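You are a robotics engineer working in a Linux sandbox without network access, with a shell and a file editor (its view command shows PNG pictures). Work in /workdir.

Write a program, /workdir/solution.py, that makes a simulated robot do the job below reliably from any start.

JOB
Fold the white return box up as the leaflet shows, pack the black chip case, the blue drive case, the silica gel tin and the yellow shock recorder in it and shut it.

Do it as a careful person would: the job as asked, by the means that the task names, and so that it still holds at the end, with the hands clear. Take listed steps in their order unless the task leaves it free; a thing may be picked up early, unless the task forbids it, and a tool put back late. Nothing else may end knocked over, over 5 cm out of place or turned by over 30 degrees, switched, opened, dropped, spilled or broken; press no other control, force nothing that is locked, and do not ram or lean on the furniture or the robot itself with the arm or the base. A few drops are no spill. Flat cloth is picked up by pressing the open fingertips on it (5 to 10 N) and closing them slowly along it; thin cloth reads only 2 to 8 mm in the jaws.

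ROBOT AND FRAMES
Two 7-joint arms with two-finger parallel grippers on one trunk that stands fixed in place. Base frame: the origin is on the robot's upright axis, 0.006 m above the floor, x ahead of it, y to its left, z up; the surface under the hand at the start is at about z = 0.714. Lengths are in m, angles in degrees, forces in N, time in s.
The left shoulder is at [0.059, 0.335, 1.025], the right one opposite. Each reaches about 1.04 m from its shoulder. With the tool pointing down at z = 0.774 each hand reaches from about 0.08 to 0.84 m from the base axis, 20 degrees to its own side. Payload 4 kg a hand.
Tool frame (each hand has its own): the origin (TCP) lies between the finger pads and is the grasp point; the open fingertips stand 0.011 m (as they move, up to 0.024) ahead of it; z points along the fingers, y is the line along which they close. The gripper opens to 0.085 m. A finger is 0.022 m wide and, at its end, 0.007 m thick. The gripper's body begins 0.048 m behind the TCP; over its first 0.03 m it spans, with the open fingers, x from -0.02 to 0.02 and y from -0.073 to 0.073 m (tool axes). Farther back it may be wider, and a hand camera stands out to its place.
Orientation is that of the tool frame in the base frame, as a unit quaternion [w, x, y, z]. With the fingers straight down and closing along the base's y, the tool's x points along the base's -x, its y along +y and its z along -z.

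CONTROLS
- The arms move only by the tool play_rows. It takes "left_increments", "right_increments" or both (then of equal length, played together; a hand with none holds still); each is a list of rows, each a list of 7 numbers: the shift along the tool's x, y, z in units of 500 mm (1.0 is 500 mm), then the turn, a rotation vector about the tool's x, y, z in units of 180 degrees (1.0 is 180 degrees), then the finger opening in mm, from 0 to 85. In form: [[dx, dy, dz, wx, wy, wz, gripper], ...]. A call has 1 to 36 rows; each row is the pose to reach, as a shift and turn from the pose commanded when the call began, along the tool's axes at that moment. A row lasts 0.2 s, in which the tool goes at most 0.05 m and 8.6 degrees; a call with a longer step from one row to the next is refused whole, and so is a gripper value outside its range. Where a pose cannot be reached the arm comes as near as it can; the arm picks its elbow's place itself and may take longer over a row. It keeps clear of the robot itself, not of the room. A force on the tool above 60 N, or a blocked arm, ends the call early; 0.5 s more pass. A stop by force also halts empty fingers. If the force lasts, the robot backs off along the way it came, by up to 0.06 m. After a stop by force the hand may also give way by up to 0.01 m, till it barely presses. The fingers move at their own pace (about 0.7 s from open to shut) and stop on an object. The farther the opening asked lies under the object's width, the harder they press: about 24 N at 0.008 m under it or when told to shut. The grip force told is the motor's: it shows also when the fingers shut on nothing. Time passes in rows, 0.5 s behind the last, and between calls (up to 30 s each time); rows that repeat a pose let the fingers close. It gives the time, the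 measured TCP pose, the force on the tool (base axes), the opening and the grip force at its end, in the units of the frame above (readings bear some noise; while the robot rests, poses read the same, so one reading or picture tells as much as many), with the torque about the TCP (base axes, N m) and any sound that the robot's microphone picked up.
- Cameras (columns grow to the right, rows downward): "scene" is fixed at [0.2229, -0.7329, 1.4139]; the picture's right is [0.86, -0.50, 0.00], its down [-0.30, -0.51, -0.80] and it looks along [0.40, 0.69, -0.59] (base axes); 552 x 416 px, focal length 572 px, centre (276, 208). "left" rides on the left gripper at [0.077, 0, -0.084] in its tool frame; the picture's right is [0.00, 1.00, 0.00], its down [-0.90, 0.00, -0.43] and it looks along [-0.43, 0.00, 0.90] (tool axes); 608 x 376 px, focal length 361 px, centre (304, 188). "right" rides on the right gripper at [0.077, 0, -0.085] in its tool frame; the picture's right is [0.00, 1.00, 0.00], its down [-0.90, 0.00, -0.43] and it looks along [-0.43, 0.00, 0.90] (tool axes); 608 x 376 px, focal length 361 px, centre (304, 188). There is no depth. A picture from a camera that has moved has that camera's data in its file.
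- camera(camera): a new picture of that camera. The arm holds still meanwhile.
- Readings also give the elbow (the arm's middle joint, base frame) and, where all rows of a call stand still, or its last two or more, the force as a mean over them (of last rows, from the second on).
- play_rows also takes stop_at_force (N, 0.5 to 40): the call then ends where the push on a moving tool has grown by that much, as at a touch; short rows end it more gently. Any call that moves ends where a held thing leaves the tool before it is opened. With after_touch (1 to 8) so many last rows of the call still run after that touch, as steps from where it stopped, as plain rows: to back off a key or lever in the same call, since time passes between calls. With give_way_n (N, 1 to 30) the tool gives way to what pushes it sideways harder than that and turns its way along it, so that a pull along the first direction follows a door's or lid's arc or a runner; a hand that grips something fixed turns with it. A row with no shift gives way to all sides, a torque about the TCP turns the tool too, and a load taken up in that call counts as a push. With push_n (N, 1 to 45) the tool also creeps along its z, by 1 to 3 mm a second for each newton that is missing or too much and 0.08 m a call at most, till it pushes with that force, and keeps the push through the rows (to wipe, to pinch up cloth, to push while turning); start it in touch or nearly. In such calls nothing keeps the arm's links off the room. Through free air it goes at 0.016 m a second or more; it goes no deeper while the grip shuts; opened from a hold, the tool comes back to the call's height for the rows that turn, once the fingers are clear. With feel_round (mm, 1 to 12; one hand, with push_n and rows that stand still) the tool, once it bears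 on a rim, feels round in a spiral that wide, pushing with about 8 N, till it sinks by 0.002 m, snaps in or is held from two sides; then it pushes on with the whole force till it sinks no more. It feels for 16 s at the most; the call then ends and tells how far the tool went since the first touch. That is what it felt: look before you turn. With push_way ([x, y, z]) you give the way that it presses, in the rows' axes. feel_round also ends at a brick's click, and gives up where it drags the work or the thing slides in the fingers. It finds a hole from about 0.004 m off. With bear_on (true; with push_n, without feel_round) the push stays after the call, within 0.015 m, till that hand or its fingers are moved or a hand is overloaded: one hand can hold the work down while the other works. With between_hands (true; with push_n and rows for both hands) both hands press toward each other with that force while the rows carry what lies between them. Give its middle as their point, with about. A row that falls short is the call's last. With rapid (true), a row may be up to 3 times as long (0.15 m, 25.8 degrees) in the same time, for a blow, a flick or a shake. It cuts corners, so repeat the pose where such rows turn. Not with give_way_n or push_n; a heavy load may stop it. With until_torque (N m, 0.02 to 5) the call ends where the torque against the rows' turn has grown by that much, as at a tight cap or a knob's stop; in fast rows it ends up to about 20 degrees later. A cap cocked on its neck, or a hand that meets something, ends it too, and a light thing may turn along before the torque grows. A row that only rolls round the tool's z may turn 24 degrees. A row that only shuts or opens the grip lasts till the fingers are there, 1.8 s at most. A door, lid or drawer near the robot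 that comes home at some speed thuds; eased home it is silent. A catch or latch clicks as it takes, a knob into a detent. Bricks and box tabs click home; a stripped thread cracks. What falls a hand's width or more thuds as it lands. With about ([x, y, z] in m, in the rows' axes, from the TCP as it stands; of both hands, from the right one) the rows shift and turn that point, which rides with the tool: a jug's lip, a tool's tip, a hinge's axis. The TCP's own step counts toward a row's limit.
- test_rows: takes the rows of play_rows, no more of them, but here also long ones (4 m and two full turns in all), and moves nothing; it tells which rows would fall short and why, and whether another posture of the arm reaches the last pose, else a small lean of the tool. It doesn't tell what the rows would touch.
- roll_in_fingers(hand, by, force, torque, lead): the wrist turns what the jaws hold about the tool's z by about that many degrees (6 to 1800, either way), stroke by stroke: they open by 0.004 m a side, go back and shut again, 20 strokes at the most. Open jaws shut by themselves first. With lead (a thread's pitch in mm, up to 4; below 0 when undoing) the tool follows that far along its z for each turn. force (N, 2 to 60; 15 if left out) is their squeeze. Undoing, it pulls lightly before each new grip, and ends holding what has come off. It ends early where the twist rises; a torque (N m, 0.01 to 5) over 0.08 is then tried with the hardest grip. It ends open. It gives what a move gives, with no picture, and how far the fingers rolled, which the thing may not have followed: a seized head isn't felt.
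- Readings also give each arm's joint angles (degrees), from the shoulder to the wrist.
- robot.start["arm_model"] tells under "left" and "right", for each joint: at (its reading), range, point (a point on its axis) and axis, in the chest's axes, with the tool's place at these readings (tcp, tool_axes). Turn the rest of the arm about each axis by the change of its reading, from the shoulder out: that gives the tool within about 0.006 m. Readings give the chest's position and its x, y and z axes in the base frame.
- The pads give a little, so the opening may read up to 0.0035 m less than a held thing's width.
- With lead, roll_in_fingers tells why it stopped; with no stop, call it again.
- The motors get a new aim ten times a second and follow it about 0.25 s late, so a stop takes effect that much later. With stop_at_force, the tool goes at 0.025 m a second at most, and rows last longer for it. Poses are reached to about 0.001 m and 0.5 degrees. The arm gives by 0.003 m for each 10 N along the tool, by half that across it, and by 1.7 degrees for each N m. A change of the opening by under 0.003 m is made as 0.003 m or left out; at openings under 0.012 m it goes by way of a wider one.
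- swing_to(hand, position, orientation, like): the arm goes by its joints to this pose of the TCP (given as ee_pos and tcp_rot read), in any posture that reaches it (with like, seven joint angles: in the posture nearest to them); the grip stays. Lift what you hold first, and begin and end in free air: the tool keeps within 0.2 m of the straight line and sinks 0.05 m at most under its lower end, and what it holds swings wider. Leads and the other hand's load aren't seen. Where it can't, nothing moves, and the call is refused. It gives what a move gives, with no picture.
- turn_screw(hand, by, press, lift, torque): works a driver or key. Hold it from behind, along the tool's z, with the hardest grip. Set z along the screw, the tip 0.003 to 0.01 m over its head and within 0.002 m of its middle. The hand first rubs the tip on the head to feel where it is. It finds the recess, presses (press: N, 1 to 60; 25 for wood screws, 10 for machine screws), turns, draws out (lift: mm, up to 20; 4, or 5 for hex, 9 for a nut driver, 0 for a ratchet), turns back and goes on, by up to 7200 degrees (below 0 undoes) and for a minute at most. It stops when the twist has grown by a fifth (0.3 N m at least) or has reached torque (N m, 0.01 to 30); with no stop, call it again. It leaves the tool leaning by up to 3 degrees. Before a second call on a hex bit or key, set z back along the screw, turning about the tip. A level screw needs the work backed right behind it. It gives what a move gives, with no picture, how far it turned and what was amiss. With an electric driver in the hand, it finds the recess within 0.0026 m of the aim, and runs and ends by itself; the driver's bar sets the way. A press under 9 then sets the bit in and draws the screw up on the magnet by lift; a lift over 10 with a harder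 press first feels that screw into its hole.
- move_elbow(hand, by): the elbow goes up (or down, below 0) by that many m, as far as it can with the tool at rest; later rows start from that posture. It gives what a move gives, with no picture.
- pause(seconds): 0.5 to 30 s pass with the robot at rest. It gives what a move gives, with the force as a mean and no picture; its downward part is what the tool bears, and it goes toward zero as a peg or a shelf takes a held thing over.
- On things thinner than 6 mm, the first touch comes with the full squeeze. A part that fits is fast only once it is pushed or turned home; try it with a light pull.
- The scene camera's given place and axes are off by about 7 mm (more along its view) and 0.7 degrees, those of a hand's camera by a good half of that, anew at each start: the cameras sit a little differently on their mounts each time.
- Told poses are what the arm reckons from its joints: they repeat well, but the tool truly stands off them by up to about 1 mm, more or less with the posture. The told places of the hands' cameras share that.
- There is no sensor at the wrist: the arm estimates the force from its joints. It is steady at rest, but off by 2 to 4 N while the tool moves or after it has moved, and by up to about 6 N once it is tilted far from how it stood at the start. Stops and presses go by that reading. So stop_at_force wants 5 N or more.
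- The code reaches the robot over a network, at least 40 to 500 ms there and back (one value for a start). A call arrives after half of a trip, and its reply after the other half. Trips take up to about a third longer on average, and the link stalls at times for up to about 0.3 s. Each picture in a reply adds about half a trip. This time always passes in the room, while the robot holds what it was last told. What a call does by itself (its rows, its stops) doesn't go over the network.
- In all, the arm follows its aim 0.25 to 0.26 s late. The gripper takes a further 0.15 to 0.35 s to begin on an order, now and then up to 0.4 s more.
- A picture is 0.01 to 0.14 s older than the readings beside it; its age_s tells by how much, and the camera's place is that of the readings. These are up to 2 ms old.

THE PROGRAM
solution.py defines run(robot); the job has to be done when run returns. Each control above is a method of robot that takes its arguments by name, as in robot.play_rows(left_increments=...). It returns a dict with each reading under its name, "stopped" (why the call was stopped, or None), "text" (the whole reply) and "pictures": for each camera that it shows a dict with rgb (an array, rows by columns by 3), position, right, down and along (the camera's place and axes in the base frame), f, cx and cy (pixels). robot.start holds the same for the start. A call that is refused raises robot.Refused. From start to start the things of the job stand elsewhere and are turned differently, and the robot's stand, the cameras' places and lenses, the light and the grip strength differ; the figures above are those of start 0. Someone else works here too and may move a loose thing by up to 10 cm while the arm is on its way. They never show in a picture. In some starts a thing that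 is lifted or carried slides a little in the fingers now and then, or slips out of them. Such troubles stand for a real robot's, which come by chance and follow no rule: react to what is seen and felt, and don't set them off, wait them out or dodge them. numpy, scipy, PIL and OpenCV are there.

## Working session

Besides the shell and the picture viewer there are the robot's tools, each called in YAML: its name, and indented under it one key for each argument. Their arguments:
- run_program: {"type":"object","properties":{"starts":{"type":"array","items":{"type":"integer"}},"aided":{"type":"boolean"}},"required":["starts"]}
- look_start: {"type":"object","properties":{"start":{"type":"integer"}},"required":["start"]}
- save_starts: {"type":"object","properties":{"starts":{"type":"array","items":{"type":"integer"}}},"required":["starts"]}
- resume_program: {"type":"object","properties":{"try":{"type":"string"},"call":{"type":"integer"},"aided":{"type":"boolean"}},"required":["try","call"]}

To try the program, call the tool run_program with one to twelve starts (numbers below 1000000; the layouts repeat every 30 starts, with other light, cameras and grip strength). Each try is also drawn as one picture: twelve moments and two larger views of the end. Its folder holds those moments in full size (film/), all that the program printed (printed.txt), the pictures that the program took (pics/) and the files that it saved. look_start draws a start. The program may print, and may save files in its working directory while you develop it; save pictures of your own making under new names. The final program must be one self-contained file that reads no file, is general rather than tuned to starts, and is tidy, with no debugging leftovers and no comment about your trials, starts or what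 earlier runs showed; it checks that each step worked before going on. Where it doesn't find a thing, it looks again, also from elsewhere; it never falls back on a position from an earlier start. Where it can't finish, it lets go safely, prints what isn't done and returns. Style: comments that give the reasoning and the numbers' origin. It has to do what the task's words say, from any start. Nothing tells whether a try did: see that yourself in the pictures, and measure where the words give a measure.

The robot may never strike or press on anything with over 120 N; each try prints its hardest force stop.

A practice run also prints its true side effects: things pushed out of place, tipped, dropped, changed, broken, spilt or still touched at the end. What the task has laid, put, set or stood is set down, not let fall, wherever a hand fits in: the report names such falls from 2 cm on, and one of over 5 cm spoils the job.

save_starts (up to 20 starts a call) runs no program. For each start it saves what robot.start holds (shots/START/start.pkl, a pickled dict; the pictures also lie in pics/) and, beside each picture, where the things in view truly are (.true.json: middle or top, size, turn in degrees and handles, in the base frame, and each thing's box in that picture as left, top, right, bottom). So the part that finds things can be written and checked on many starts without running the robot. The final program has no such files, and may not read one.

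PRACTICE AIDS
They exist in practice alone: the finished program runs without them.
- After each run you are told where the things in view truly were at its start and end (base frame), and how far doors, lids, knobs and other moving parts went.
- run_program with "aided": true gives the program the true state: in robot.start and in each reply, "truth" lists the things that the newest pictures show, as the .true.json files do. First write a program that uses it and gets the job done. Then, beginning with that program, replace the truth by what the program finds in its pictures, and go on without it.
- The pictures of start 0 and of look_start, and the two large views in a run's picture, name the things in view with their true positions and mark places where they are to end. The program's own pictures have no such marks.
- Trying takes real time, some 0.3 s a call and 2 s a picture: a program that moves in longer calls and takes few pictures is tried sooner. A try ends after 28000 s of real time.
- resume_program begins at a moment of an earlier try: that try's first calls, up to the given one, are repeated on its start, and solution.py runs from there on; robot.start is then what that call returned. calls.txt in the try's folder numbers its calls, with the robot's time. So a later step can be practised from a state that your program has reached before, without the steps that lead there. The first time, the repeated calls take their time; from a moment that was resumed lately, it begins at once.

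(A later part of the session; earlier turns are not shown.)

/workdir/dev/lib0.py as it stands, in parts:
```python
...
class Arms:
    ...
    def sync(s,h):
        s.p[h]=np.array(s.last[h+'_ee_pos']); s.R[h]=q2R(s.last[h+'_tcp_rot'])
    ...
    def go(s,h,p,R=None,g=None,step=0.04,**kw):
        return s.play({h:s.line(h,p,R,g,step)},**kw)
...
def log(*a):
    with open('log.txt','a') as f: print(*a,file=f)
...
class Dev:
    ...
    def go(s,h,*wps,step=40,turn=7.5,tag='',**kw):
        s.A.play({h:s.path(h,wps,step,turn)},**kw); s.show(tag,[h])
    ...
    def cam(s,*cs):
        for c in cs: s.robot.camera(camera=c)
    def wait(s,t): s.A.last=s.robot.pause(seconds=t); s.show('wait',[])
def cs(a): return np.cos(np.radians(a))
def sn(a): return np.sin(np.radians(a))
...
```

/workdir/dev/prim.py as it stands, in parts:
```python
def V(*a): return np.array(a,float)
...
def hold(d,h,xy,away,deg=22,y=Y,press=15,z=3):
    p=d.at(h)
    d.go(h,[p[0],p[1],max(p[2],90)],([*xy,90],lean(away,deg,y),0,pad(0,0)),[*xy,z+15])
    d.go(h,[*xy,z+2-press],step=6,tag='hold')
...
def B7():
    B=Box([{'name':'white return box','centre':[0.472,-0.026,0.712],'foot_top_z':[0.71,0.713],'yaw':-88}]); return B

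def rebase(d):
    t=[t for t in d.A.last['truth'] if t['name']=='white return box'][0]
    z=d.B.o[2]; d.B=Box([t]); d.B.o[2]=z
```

View /workdir/tmp/m.png

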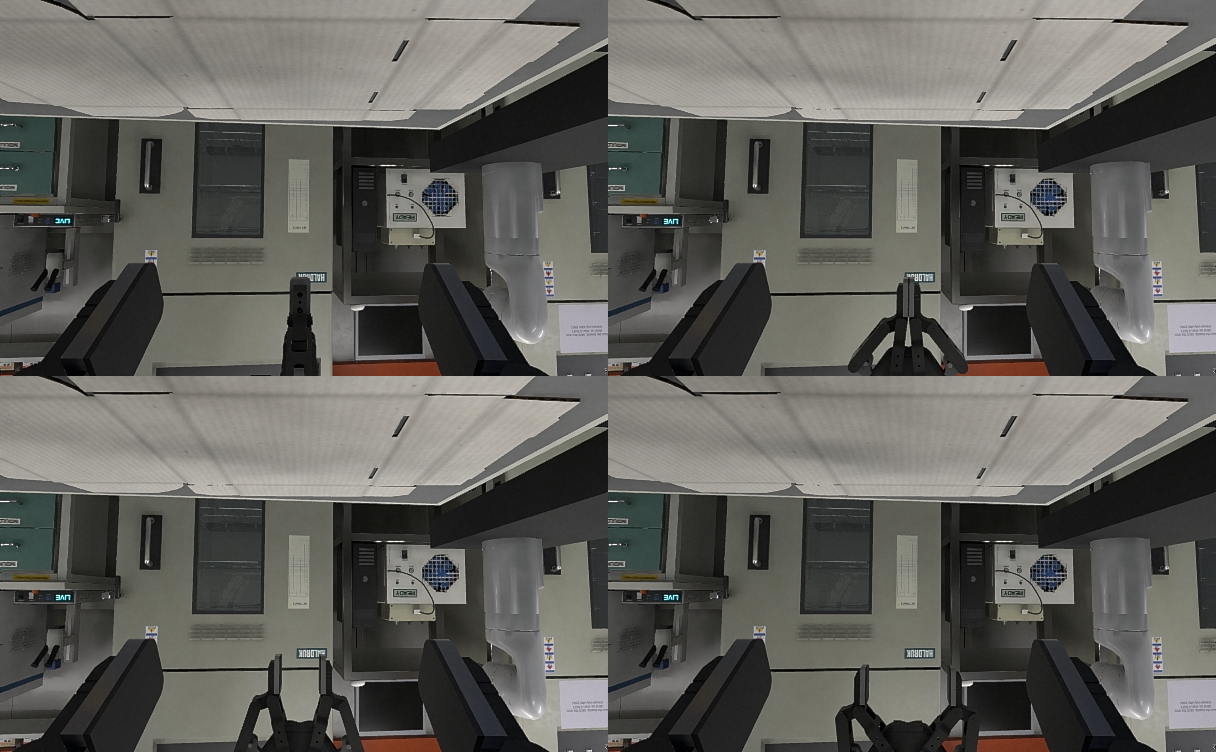

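```bash
cd /workdir; ls; ls runs; cat dev/lib0.py; cat dev/prim.py; cat dev/e2.py
```

```text
dev
pics
runs
shots
solution.py
start0
tmp
003_start7
004_start7
005_start7
006_start7
007_start7
008_start7
009_start7
010_start7
011_start7
012_start7
013_start7
014_start7
015_start7
016_start7
import numpy as np, json, pickle
from scipy.spatial.transform import Rotation as Rot, Slerp
np.set_printoptions(precision=4, suppress=True, linewidth=200)
HANDS=('left','right')
def q2R(q): return Rot.from_quat([q[1],q[2],q[3],q[0]]).as_matrix()
def R2q(R):
    q=Rot.from_matrix(R).as_quat(); return [float(q[3]),float(q[0]),float(q[1]),float(q[2])]
def unit(v):
    v=np.array(v,float); return v/np.linalg.norm(v)
def frame(z,y):
    z=unit(z); y=np.array(y,float); y=unit(y-z*(y@z)); return np.c_[np.cross(y,z),y,z]
def rot(ax,deg): return Rot.from_rotvec(unit(ax)*np.radians(deg)).as_matrix()
class Arms:
    def __init__(s,robot):
        s.r=robot; s.last=robot.start
        s.p={};s.R={};s.g={}
        for h in HANDS:
            s.sync(h); s.g[h]=float(np.clip(s.last[h+'_gripper_width']*1000,0,85))
    def sync(s,h):
        s.p[h]=np.array(s.last[h+'_ee_pos']); s.R[h]=q2R(s.last[h+'_tcp_rot'])
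    def line(s,h,p,R=None,g=None,step=0.04,turn=7.5):
        p0,R0=s.p[h],s.R[h]; R=R0 if R is None else R; g=s.g[h] if g is None else g
        p=np.array(p,float)
        rv=Rot.from_matrix(R0.T@R).as_rotvec()
        n=int(max(1,np.ceil(np.linalg.norm(p-p0)/step),np.ceil(np.degrees(np.linalg.norm(rv))/turn)))
        return [(p0+(p-p0)*k/n,R0@Rot.from_rotvec(rv*k/n).as_matrix(),g) for k in range(1,n+1)]
    def play(s,paths,**kw):
        n=max(len(v) for v in paths.values())
        paths={h:v+[v[-1]]*(n-len(v)) for h,v in paths.items()}
        for i in range(0,n,36):
            a={}
            for h,v in paths.items():
                a[h+'_increments']=[[*map(float,s.R[h].T@(p-s.p[h])/0.5),*map(float,Rot.from_matrix(s.R[h].T@R).as_rotvec()/np.pi),float(g)] for p,R,g in v[i:i+36]]
            s.last=s.r.play_rows(**a,**kw)
            for h,v in paths.items():
                s.p[h],s.R[h],s.g[h]=v[i:i+36][-1]
                if s.last['stopped']: s.sync(h)
            if s.last['stopped']:
                break
        return s.last
    def go(s,h,p,R=None,g=None,step=0.04,**kw):
        return s.play({h:s.line(h,p,R,g,step)},**kw)
SH={'left side':'LS','right side':'RS','left front ear':'LFE','right front ear':'RFE','left back ear':'LBE','right back ear':'RBE','front wall':'FW','wall top':'WT','inner wall':'IW','back wall':'BW','lid':'LID','left lid wing':'LW','right lid wing':'RW','lid flap':'FL'}
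class Box:
    def __init__(s,truth):
        th={t['name']:t for t in truth}
        t=th['white return box']
        s.o=np.array(t['centre'],float); s.o[2]=(t['centre'][2]+sum(t['foot_top_z']))/3-0.0015
        s.a=t['yaw']+90; s.R=rot([0,0,1],s.a)
    def P(s,x,y,z): return s.o+s.R@np.array([x,y,z])/1000
    def L(s,p): return s.R.T@(np.array(p)-s.o)*1000

def log(*a):
    with open('log.txt','a') as f: print(*a,file=f)
def v(a,n=0): return '['+' '.join(f'{x:.{n}f}' for x in a)+']'
def tipz(g): return float(np.interp(g,[0,20,35,50,65,75,85],[24,23.8,22.7,20.7,17.5,14.7,11]))
def pad(side,g): return np.array([0,side*g/2,tipz(g)])
D=frame([0,0,-1],[0,1,0])
X,Y,Z=np.eye(3)
class Dev:
    def __init__(s,robot,B=None):
        s.robot=robot; s.A=Arms(robot); s.B=B or Box(robot.start['truth']); s.off={h:pad(0,0) for h in HANDS}; s.st={}
        if robot.start['t']>0:
            t=min(STATE,key=lambda t:abs(t-robot.start['t'])); log('resume',t,robot.start['t']); s.st=dict(STATE)
            s.A.p,s.A.R,s.A.g,s.off=[{h:np.array(x[h]) for h in HANDS} for x in STATE[t]]
    def at(s,h): return s.B.L(s.A.last[h+'_ee_pos']+q2R(s.A.last[h+'_tcp_rot'])@s.off[h]/1000)
    def F(s,h): return s.B.R.T@s.A.last[h+'_wrist_force']
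    def ang(s,n): return ([t['now'] for t in s.A.last['truth'] if SH.get(t['name'][17:])==n]+[None])[0]
    def show(s,tag='',hs=HANDS):
        r=s.A.last; o=f"{r['t']:.0f}s {tag} "
        for h in hs: o+=f"{h[0]}:{v(s.at(h),1)} F{v(s.F(h))} g{r[h+'_gripper_width']*1000:.0f} "
        for t in r.get('truth',[]):
            n=t['name'].replace('white return box','').strip()
            if n in SH and abs(t['now']-SEEN.get(n,0))>1.5: o+=f"{SH[n]}={t['now']:.0f} "; SEEN[n]=t['now']
            if n=='':
                b=f"box{v(s.B.L(t['centre']))}{t['yaw']+90-s.B.a:.0f}/{t['tilt']} "
                if b!=SEEN.get(n): o+=b; SEEN[n]=b
        ex=[l[:110] for l in r['text'].split('\n') if not l.startswith(('t:','left_','right_','chest','left joints','right joints'))]
        log(o,ex if ex else '')
        s.st={t:x for t,x in s.st.items() if t<r['t']}
        s.st[r['t']]=[{h:np.array(x[h]).tolist() for h in HANDS} for x in (s.A.p,s.A.R,s.A.g,s.off)]
        open('state.txt','w').write('STATE='+repr(s.st)+'\n')
    def path(s,h,wps,step=40,turn=7.5):
        A=s.A; keep=A.p[h],A.R[h],A.g[h]; out=[]
        for w in wps:
            if not isinstance(w,tuple): w=(w,)
            xyz,R,g,off=(w+(None,)*3)[:4]
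            R=A.R[h] if R is None else s.B.R@R
            if off is not None: s.off[h]=np.array(off,float)
            out+=A.line(h,s.B.P(*xyz)-R@s.off[h]/1000,R,g,step/1000,turn)
            A.p[h],A.R[h],A.g[h]=out[-1]
        A.p[h],A.R[h],A.g[h]=keep
        return out
    def go(s,h,*wps,step=40,turn=7.5,tag='',**kw):
        s.A.play({h:s.path(h,wps,step,turn)},**kw); s.show(tag,[h])
    def both(s,l,r,step=40,tag='',**kw):
        s.A.play({'left':s.path('left',l,step),'right':s.path('right',r,step)},**kw); s.show(tag)
    def cam(s,*cs):
        for c in cs: s.robot.camera(camera=c)
    def wait(s,t): s.A.last=s.robot.pause(seconds=t); s.show('wait',[])
def cs(a): return np.cos(np.radians(a))
def sn(a): return np.sin(np.radians(a))
SEEN={}
def V(*a): return np.array(a,float)
def lean(o,deg,y=Y):
    o=unit(o); return frame(-Z*cs(deg)-o*sn(deg),y)
def hold(d,h,xy,away,deg=22,y=Y,press=15,z=3):
    p=d.at(h)
    d.go(h,[p[0],p[1],max(p[2],90)],([*xy,90],lean(away,deg,y),0,pad(0,0)),[*xy,z+15])
    d.go(h,[*xy,z+2-press],step=6,tag='hold')
def park(d,h,xy,z=150):
    p=d.at(h); d.go(h,[p[0],p[1],max(p[2],z)],[*xy,z])
def fold(d,h,H,o,w,final,y,tilt=10,g=30,inter=10,name='',dwell=0):
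    H=V(*H,1.5); o=unit(o)
    side=np.sign(o@y)
    P=lambda a,r: H+r*(o*cs(a)+Z*sn(a))
    p=d.at(h)
    d.go(h,[p[0],p[1],max(p[2],90)],(P(0,w+5)+88*Z,lean(o,tilt,y),g,pad(side,g)),P(0,w+5)+8*Z)
    d.go(h,P(0,w+5)-1.5*Z,P(0,w-inter)-1.5*Z,step=3,tag='scoop')
    d.go(h,*[P(a,w-inter) for a in np.arange(6,min(final,60)+1,6)],tag=name)
    if final>60:
        d.go(h,*[P(a,w-inter*0.8) for a in np.arange(66,100,6)],tag=name)
        d.go(h,*[P(a,w-inter*np.interp(a,[100,final+4],[0.7,0.3])) for a in np.linspace(102,final+4,7)],tag=name)
        if dwell: d.wait(dwell)
        d.go(h,*[P(a,w-5) for a in np.linspace(final,final*0.4,7)],P(final*0.4,w+20),tag=name)
    else:
        d.go(h,P(final-10,w+3),P(final-20,w+15),step=6,tag=name)
def ear(d,h,sx,sy,final,R,dwell=0,z=16):
    H=V(83.3*sx,104*sy,z)
    def P(a,gap=0):
        u=V(sx*cs(a),-sy*sn(a),0); n=V(sx*sn(a),sy*cs(a),0)
        return H+np.interp(a,[30,120],[52,42])*u+n*(1.5+gap+11*abs(n@R[:,0])+11*abs(n@R[:,1]))
    p=d.at(h)
    d.go(h,[p[0],p[1],max(p[2],90)],(P(0,22)+57*Z,R,0,pad(0,0)),P(0,22))
    d.go(h,*[P(a) for a in np.linspace(0,20,3)],tag='ear')
    d.go(h,*[P(a) for a in np.linspace(30,50,3)],tag='ear')
    d.go(h,*[P(a) for a in np.linspace(60,final,9)],tag='ear')
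    if dwell: d.wait(dwell)
    d.go(h,*[P(a) for a in np.linspace(final,60,8)],P(60)+50*Z,tag='ear')
def B7():
    B=Box([{'name':'white return box','centre':[0.472,-0.026,0.712],'foot_top_z':[0.71,0.713],'yaw':-88}]); return B

def rebase(d):
    t=[t for t in d.A.last['truth'] if t['name']=='white return box'][0]
    z=d.B.o[2]; d.B=Box([t]); d.B.o[2]=z
def run(robot):
    d=Dev(robot,B7()); rebase(d)
    h='right'
    H=V(-141,0,1.5); o=-X; w=52; g=30; inter=11
    u=lambda a:o*cs(a)+Z*sn(a)
    P=lambda a,r: H+r*u(a)
    d.go(h,P(0,w+5)-1.5*Z,P(0,w-inter)-1.5*Z,step=3,tag='scoop')
    d.go(h,*[P(a,w-inter-1) for a in np.arange(6,31,6)])
    d.go(h,*[P(a,w-inter-1) for a in np.arange(36,79,6)])
    d.go(h,P(60,w-3),P(40,w+3),P(35,w+20),step=6)
    if d.ang('IW')<5: return
    d.go(h,(P(0,w+10)+30*Z,lean(o,25,-X),0,pad(0,0)+[0,-7,0]),P(0,w+8)+8*Z)
    Q=lambda a,f,r: V(-86.5,0,1.5)+54*u(a)+r*u(a+f)
    d.go(h,Q(0,25,42),Q(5,45,36),Q(15,55,34),step=6)
    d.go(h,*[(Q(a,55,34),lean(o,25*(90-a)/75,-X)) for a in np.arange(20,56,5)])
    d.go(h,*[(Q(a,55,34),lean(o,25*(90-a)/75,-X)) for a in np.arange(60,91,5)])
    d.cam('right','scene')
    c=V(-68,0,72); g=38
    d.go(h,(c,None,g,pad(0,g)),c,c,c)
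    d.go(h,[-68,0,62],step=4)
    d.go(h,[-68,0,54],step=4)
    d.cam('right')
    d.go(h,[-68,0,44],step=4)
    d.go(h,[-68,0,32],step=4)
    d.cam('right')
    for g,z in [(30,26),(22,20),(14,15),(6,15)]:
        c=V(-87+max(g,9)/2,0,z)
        d.go(h,(c,None,g,pad(0,g)),c,c,step=3)
    d.cam('right')
    d.go(h,(c,None,50,pad(0,g)),c,c,c,c+100*Z)
    d.cam('right','scene')
```

```bash
cd /workdir; cat dev/e1.py 2>/dev/null | head -80; cat dev/ortho.py; cat dev/mont.py; cat runs/013_start7/log.txt | tail -70; ls shots/7 shots/7/pics; cat shots/7/pics/*scene*.true.json | head -80
```

```text
def campose(c,along,right):
    along=unit(along); right=unit(np.array(right)-along*(along@np.array(right))); down=np.cross(along,right)
    M=np.array([[0,1,0],[-.902,0,-.4317],[-.4317,0,.902]])
    R=np.c_[right,down,along]@M
    return np.array(c)-R@[0.077,0,-0.085],R
def run(robot):
    A=Arms(robot)
    print(robot.start.keys())
    c=np.array([0.807,-0.439,0.843]); Rz=rot([0,0,1],-6)
    n=Rz@unit([-0.265,0,0.193]); up=Rz@unit([0.193,0,0.265]); lf=Rz@[0,1,0]
    for dy,du,d in[(0,0.0,0.36),(0.11,0.05,0.2),(-0.11,0.05,0.2),(-0.11,-0.03,0.2),(0.11,-0.03,0.2)]:
        p,R=campose(c+dy*lf+du*up+d*n+0.04*up,-n,lf)
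        r=A.go('right',p,R); print(p,r['right_ee_pos'])
        r=robot.camera(camera='right')
    print(r['text'])
    A.go('right',[0.45,-0.35,1.0],frame([0,0,-1],[0,1,0]))
    for x,z in[(0.55,0.45),(0.35,0.25),(0.5,0.25),(0.65,0.25),(0.8,0.25)]:
        p,R=campose([x,-0.026,0.712+z],[0,0,-1],[0,1,0])
        r=A.go('left',p,R); print(p,r['left_ee_pos']); print(r['pictures'].keys())
        r=robot.camera(camera='left')
    print(A.last['text'])
    print(r['truth'])
import numpy as np, json, cv2
def load(f):
    c=json.load(open(f.replace('.png','.json'))); c['rgb']=cv2.imread(f)[:,:,::-1].copy(); return c
def ortho(c,o,a,xr,yr,res):
    xs=np.arange(xr[0],xr[1],res); ys=np.arange(yr[1],yr[0],-res)
    X,Y=np.meshgrid(xs,ys)
    P=np.stack([o[0]+X*np.cos(a)-Y*np.sin(a),o[1]+X*np.sin(a)+Y*np.cos(a),0*X+o[2]],-1)-c['position']
    d=P@c['along']
    u=c['cx']+c['f']*(P@c['right'])/d; v=c['cy']+c['f']*(P@c['down'])/d
    return cv2.remap(c['rgb'],u.astype('f')-.5,v.astype('f')-.5,cv2.INTER_CUBIC)
import sys
from PIL import Image
# usage: mont.py cols scale files...
c=int(sys.argv[1]); s=float(sys.argv[2]); fs=sys.argv[3:]
ims=[Image.open(f).convert('RGB') for f in fs]
w=int(max(i.width for i in ims)*s); h=int(max(i.height for i in ims)*s)
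im=Image.new('RGB',(w*c,h*((len(ims)+c-1)//c)))
for k,i in enumerate(ims): im.paste(i.resize((int(i.width*s),int(i.height*s)),Image.LANCZOS),(w*(k%c),h*(k//c)))
im.save('/workdir/tmp/m.png')
resume 83.7 83.7
86s  l:[-135.5 138.2 15.7] F[5 1 -0] g0 box[1 -0 2]0/0 RS=82 LS=81  
88s ear l:[-137.9 100.8 16.0] F[3 1 0] g0 LFE=17 LS=90  
89s ear l:[-128.7 76.9 16.2] F[2 -1 1] g0 LFE=45  
91s ear l:[-58.6 66.1 16.1] F[0 -2 -0] g0 LFE=140 LS=81  
95s wait box[2 -0 2]0/0  
98s ear l:[-121.8 69.9 66.2] F[1 -0 -1] g0 LFE=80 LS=79  
100s  l:[135.2 138.0 17.0] F[2 0 -0] g0  
101s ear l:[137.6 100.8 16.5] F[4 1 1] g0 LBE=18 LS=91  
102s ear l:[128.3 77.4 15.9] F[2 1 0] g0 LBE=47  
105s ear l:[51.8 71.3 16.3] F[2 0 -0] g0 LBE=151 LS=78  
108s wait LS=76  
111s ear l:[121.4 70.2 66.7] F[1 -2 1] g0 box[2 1 2]0/0 LBE=86  
114s  l:[-0.1 199.5 150.3] F[2 -1 0] g0  
117s  r:[-0.7 -200.3 149.8] F[1 1 -1] g0 box[1 -0 2]0/0  
120s  l:[11.1 24.4 18.2] F[-0 -0 1] g0  
121s hold l:[11.4 24.9 3.2] F[-4 6 24] g0 box[2 -0 2]0/0  
124s  r:[135.9 -138.7 16.2] F[-0 1 -1] g0 box[0 0 2]0/0  
126s ear r:[137.5 -101.1 16.5] F[-0 -2 -1] g0 RBE=17 RS=90  
127s ear r:[128.4 -76.7 16.4] F[2 -1 -1] g0 RBE=45  
130s ear r:[51.9 -72.3 15.7] F[1 2 1] g0 RBE=151 RS=77  
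134s wait  
136s ear r:[122.0 -70.6 65.5] F[1 -0 -0] g0 box[-0 -1 2]0/0 RBE=87  
140s  r:[-134.9 -138.0 16.1] F[1 -1 -0] g0  
141s ear r:[-137.1 -100.6 16.1] F[-1 -2 -0] g0 RFE=18 RS=90  
143s ear r:[-128.3 -76.4 16.1] F[-1 -1 -1] g0 RFE=47  
145s ear r:[-58.7 -66.6 15.6] F[-1 2 1] g0 RFE=142 RS=81  
148s wait  
151s ear r:[-122.3 -70.3 66.4] F[-1 1 -2] g0 RFE=81 RS=79  
154s  r:[-200.4 0.4 101.6] F[0 -1 -0] g30  
156s  r:[-200.8 -0.5 9.9] F[0 -0 0] g30 box[0 0 2]0/0  
158s scoop r:[-190.8 -0.5 1.4] F[-11 0 5] g31 box[1 -0 2]0/0  
159s 15 r:[-185.6 -1.2 26.4] F[-6 -1 -2] g31 box[3 -0 2]0/0 IW=6 WT=6 FW=8  
161s 30 r:[-171.6 -0.1 51.2] F[-0 -1 -2] g30 IW=-0 WT=-1 FW=0  
163s 45 r:[-157.0 0.2 70.7] F[0 -0 -1] g30 box[3 -1 2]0/0  
165s 60 r:[-136.3 -0.8 86.2] F[-1 1 -2] g30  
166s 75 r:[-112.1 -0.2 96.6] F[-1 -0 -1] g30  
168s 90 r:[-87.1 -0.5 100.0] F[-1 1 0] g30  
shots/7:
pics
start.pkl

shots/7/pics:
000_left.json
000_left.png
000_left.true.json
000_right.json
000_right.png
000_right.true.json
000_scene.json
000_scene.png
000_scene.true.json
{"time_s": 0.0, "things": [{"name": "white return box", "centre": [0.472, -0.026, 0.712], "size": [0.203, 0.173, 0.003], "yaw": -88.0, "tilt": 0, "foot_top_z": [0.71, 0.713], "box": [179, 188, 268, 240]}, {"name": "black chip case", "centre": [0.285, -0.227, 0.719], "size": [0.051, 0.051, 0.017], "yaw": 82.0, "tilt": 0, "foot_top_z": [0.71, 0.727], "box": [160, 259, 185, 282]}, {"name": "white return box inside", "top": [0.474, -0.026, 0.713], "size": [0.176, 0.136], "yaw": -88.0}, {"name": "blue drive case", "centre": [0.394, -0.236, 0.719], "size": [0.068, 0.032, 0.017], "yaw": -150.0, "tilt": 0, "foot_top_z": [0.71, 0.727], "box": [205, 250, 233, 273]}, {"name": "silica gel tin", "centre": [0.53, -0.228, 0.719], "size": [0.046, 0.045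, 0.017], "yaw": -90.0, "tilt": 0, "foot_top_z": [0.71, 0.727], "box": [263, 237, 282, 253]}, {"name": "yellow shock recorder", "centre": [0.636, -0.23, 0.719], "size": [0.06, 0.036, 0.018], "yaw": 154.0, "tilt": 0, "foot_top_z": [0.71, 0.728], "box": [300, 229, 324, 242]}, {"name": "folded blue t-shirt", "centre": [0.446, -0.462, 0.74], "size": [0.286, 0.372, 0.02], "yaw": -92.0, "tilt": 0, "foot_top_z": [0.73, 0.75], "box": [180, 254, 377, 383]}, {"name": "folded blue t-shirt", "centre": [0.464, -0.458, 0.719], "size": [0.286, 0.372, 0.02], "yaw": -95.0, "tilt": 0, "foot_top_z": [0.707, 0.732], "box": [199, 276, 377, 385]}, {"name": "white return box front wall", "centre": [0.36, -0.03, 0.712], "moves": "turns", "axis": [-0.04, 1.0, 0.0], "pivot": [0.385, -0.029, 0.712], "now": -0.0, "shut_open": [90.0, 0.0], "box": [161, 202, 204, 246]}, {"name": "white return box wall top", "centre": [0.331, -0.031, 0.712], "moves": "turns", "axis": [-0.04, 1.0, 0.0], "pivot": [0.334, -0.031, 0.712], "now": -0.0, "shut_open": [90.0, 0.0], "box": [159, 206, 183, 246]}, {"name": "white return box inner wall", "centre": [0.302, -0.032, 0.712], "handles": [[0.285, -0.033, 0.712]], "moves": "turns", "axis": [-0.04, 1.0, 0.0], "pivot": [0.328, -0.031, 0.712], "now": -0.0, "shut_open": [90.0, 0.0], "box": [141, 207, 181, 250]}, {"name": "white return box left front ear", "centre": [0.355, 0.097, 0.712], "handles": [[0.333, 0.086, 0.712]], "moves": "turns", "axis": [-0.04, 1.0, 0.0], "pivot": [0.384, 0.098, 0.712], "now": -0.0, "shut_open": [90.0, 0.0], "box": [155, 193, 180, 206]}, {"name": "white return box left side", "centre": [0.467, 0.101, 0.712], "moves": "turns", "axis": [1.0, 0.04, 0.0], "pivot": [0.468, 0.075, 0.712], "now": 0.0, "shut_open": [90.0, 0.0], "box": [175, 180, 237, 201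]}, {"name": "white return box right front ear", "centre": [0.364, -0.157, 0.712], "handles": [[0.341, -0.154, 0.712]], "moves": "turns", "axis": [-0.04, 1.0, 0.0], "pivot": [0.393, -0.157, 0.712], "now": -0.0, "shut_open": [90.0, 0.0], "box": [182, 240, 212, 255]}, {"name": "return box leaflet", "centre": [0.807, -0.439, 0.843], "size": [0.42, 0.193, 0.265], "yaw": -96.0, "tilt": 0, "foot_top_z": [0.71, 0.976], "box": [345, 123, 527, 341]}, {"name": "white return box right side", "centre": [0.476, -0.153, 0.712], "moves": "turns", "axis": [-1.0, -0.04, 0.0], "pivot": [0.476, -0.128, 0.712], "now": 0.0, "shut_open": [90.0, 0.0], "box": [205, 223, 276, 251]}]}
```

```bash
cd /workdir; ls runs/003_start7/pics runs/013_start7/pics runs/013_start7/film runs/015_start7 tmp; cat runs/015_start7/log.txt; cat runs/013_start7/calls.txt | sed -n 45,70p
```

```text
runs/003_start7/pics:
000_left.json
000_left.png
000_right.json
000_right.png
000_scene.json
000_scene.png
002_right.json
002_right.png
004_right.json
004_right.png
007_right.json
007_right.png
009_right.json
009_right.png
011_right.json
011_right.png
015_left.json
015_left.png
017_left.json
017_left.png
020_left.json
020_left.png
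022_left.json
022_left.png
024_left.json
024_left.png

runs/013_start7/film:
00_82s.png
01_88s.png
02_95s.png
03_108s.png
04_117s.png
05_122s.png
06_130s.png
07_139s.png
08_149s.png
09_163s.png
10_168s.png
11_168s.png

runs/013_start7/pics:
053_right.json
053_right.png
054_left.json
054_left.png
055_scene.json
055_scene.png
072_right.json
072_right.png
073_scene.json
073_scene.png
083_right.json
083_right.png
084_scene.json
084_scene.png

runs/015_start7:
calls.txt
film
film.png
log.txt
pics
printed.txt
solution.py
state.txt

tmp:
m.png
s0.png
resume 155.7 155.7
158s scoop r:[-188.6 -1.0 1.5] F[-12 -1 6] g32 box[3 -0 2]0/0 LS=76 LBE=86 LFE=79 RFE=81 RBE=87 RS=79  
160s  r:[-182.8 -2.6 20.5] F[-10 -1 0] g32 box[6 -0 2]0/0 IW=6 WT=6 FW=4  
162s  r:[-157.4 -2.3 45.7] F[-14 -4 16] g32 box[8 -0 2]0/0 IW=46 WT=15 FW=-0  
165s  r:[-200.0 -0.3 42.8] F[0 -0 -1] g30 IW=19 WT=5  
166s  r:[-196.5 -0.6 34.9] F[1 -0 0] g0  ["right hand out of reach, approached as far as the arm can: row 3 (row 3: the arm would meet the robot's body; "]
170s  r:[-144.0 0.4 69.5] F[1 -1 0] g0  
172s  r:[-97.7 0.3 97.3] F[-1 -0 -2] g0  
174s  r:[-51.0 0.1 90.8] F[0 -1 -2] g0  
176s  r:[-60.3 0.0 88.7] F[1 0 0] g38  
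177s  r:[-60.9 1.0 80.4] F[-1 -1 6] g38  
178s  r:[-60.0 3.9 78.7] F[-3 -0 15] g38  
179s  r:[-59.4 8.0 76.5] F[-6 1 28] g38  
181s  r:[-59.5 12.0 74.2] F[-10 2 44] g38  
182s  r:[-61.7 13.3 71.8] F[-8 3 50] g30  
184s  r:[-64.2 15.0 69.8] F[-6 3 55] g22 box[8 -1 2]0/0  
186s  r:[-66.6 16.9 67.6] F[-5 4 59] g14  
187s  r:[-68.7 15.8 67.2] F[-3 5 58] g6  
190s  r:[-72.1 -0.1 132.5] F[0 1 -2] g50  
45 130.0 s play_rows
46 133.6 s pause
47 136.2 s play_rows
48 139.5 s play_rows
49 140.7 s play_rows
50 142.6 s play_rows
51 144.9 s play_rows
52 148.5 s pause
53 151.1 s play_rows
54 154.3 s play_rows
55 154.3 s camera
56 154.5 s camera
57 155.7 s play_rows
58 157.9 s play_rows
59 159.4 s play_rows
60 161.0 s play_rows
61 163.3 s play_rows
62 164.9 s play_rows
63 166.5 s play_rows
64 168.1 s play_rows
65 168.2 s camera
66 168.3 s camera
```

View /workdir/runs/013_start7/film.png

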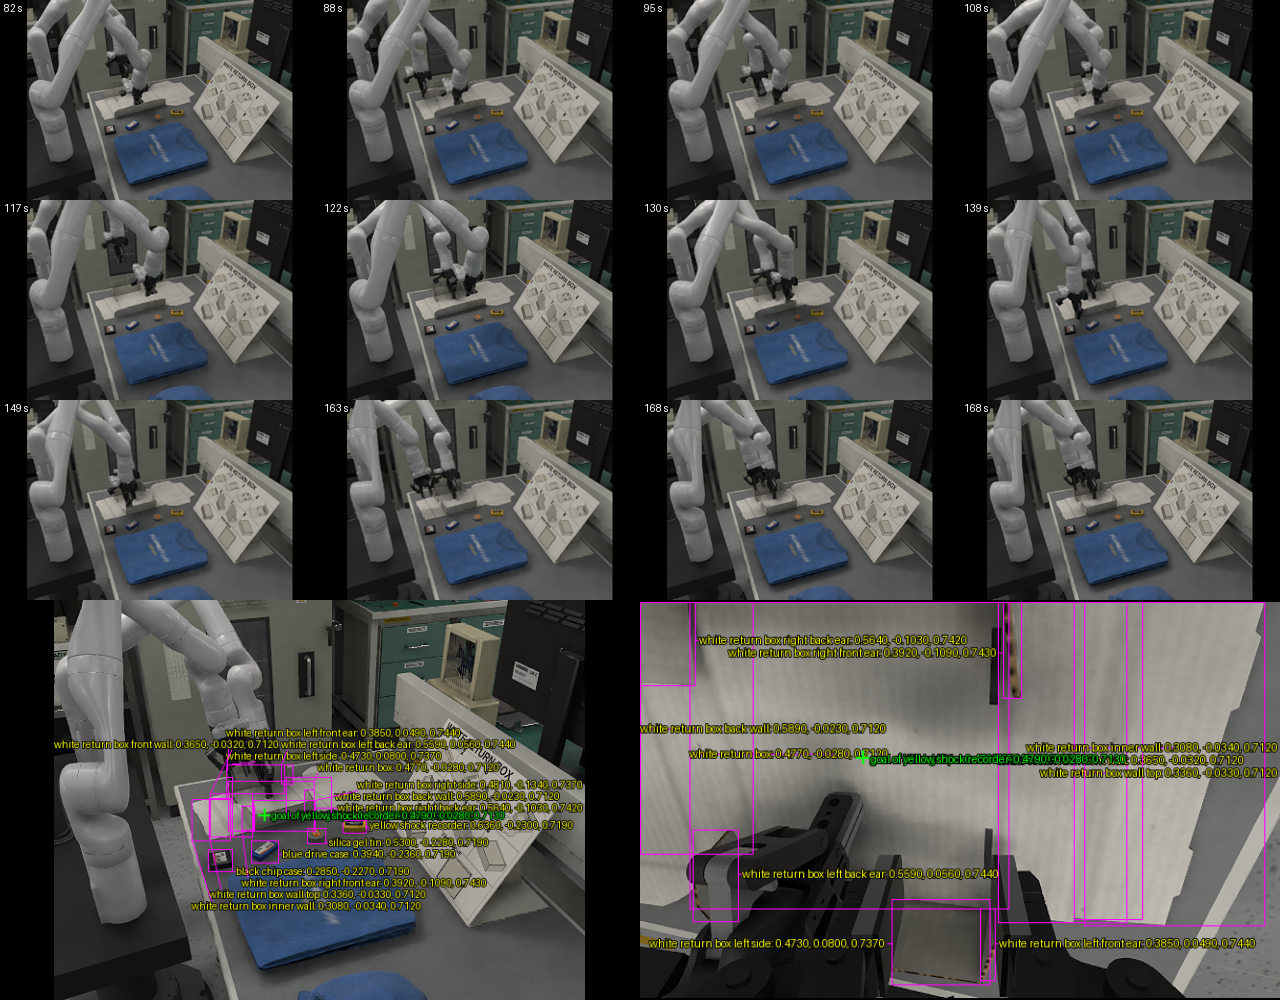

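```bash
cd /workdir; python dev/mont.py 2 1.3 runs/003_start7/pics/004_right.png runs/003_start7/pics/007_right.png runs/003_start7/pics/009_right.png runs/003_start7/pics/011_right.png runs/003_start7/pics/015_left.png runs/013_start7/pics/053_right.png
```

```text
(no output)
```

View /workdir/tmp/m.png

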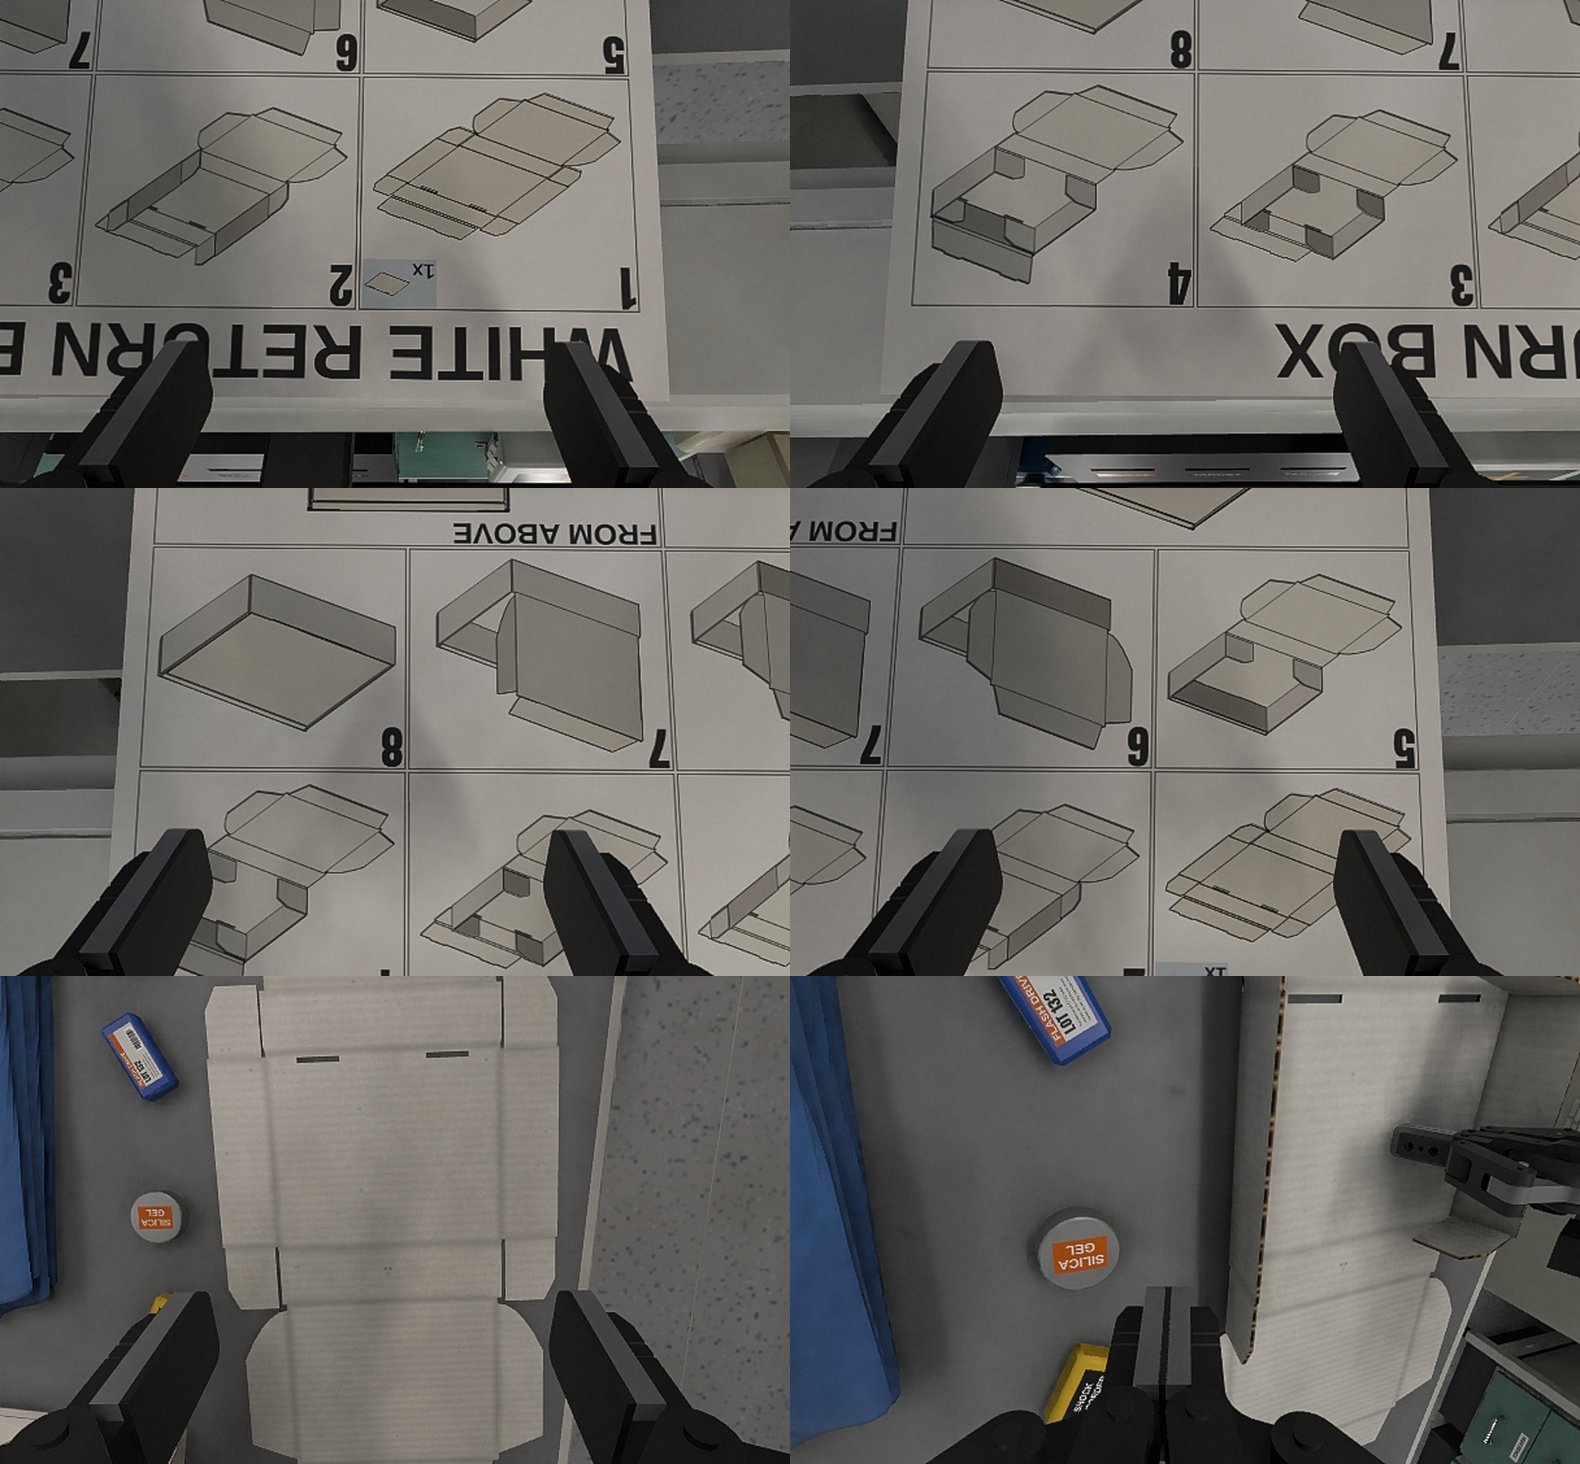

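```bash
cd /workdir; python - <<'E'
s=open('dev/lib0.py').read()
s=s.replace("""                if s.last['stopped']: s.sync(h)
            if s.last['stopped']:
                break""","""                if s.last['stopped'] or (h+' hand out of reach') in s.last['text']: s.sync(h)
            if 'out of reach' in s.last['text']:
                log('OUT OF REACH',[l for l in s.last['text'].split('\\n') if 'reach' in l]); raise SystemExit
            if s.last['stopped']:
                break""")
open('dev/lib0.py','w').write(s)
E
cat > dev/e4.py <<'E'
def run(robot):
    try: main(robot)
    except SystemExit: pass
def main(robot):
    d=Dev(robot,B7()); rebase(d)
    hold(d,'left',(25,15),Y,22,-X,press=18)
    h='right'
    H=V(-141,0,1.5); o=-X; w=52; g=30; inter=10
    u=lambda a:o*cs(a)+Z*sn(a)
    P=lambda a,r: H+r*u(a)
    Q=lambda a,f,r: V(-86.5,0,1.5)+54.5*u(a)+r*u(a+f)
    d.go(h,P(0,w+5)-1.5*Z,P(0,w-inter)-1.5*Z,step=3,tag='scoop')
    d.go(h,*[P(a,w-inter-1) for a in np.arange(6,31,6)])
    d.go(h,*[P(a,w-inter-1) for a in np.arange(36,61,6)])
    d.go(h,*[Q(a,60,41) for a in np.arange(5,21,5)])
    d.go(h,*[Q(a,60,41) for a in np.arange(25,41,5)])
    d.go(h,*[Q(a,60,41) for a in np.arange(45,61,5)])
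    d.go(h,*[Q(a,60,41) for a in np.arange(65,91,5)])
    d.cam('right')
    d.go(h,*[Q(90,f,41) for f in np.arange(66,91,6)])
    d.go(h,*[Q(90,f,41) for f in np.arange(96,121,6)])
    d.cam('right','left')
    d.wait(8)
    d.go(h,*[Q(90,f,41) for f in np.arange(114,89,-6)])
    d.go(h,*[Q(a,f,41) for a,f in zip(np.linspace(85,45,9),np.linspace(86,50,9))])
    d.cam('right','scene')
E
cat runs/013_start7/state.txt dev/lib0.py dev/prim.py dev/e4.py > solution.py
```

```text
(no output)
```

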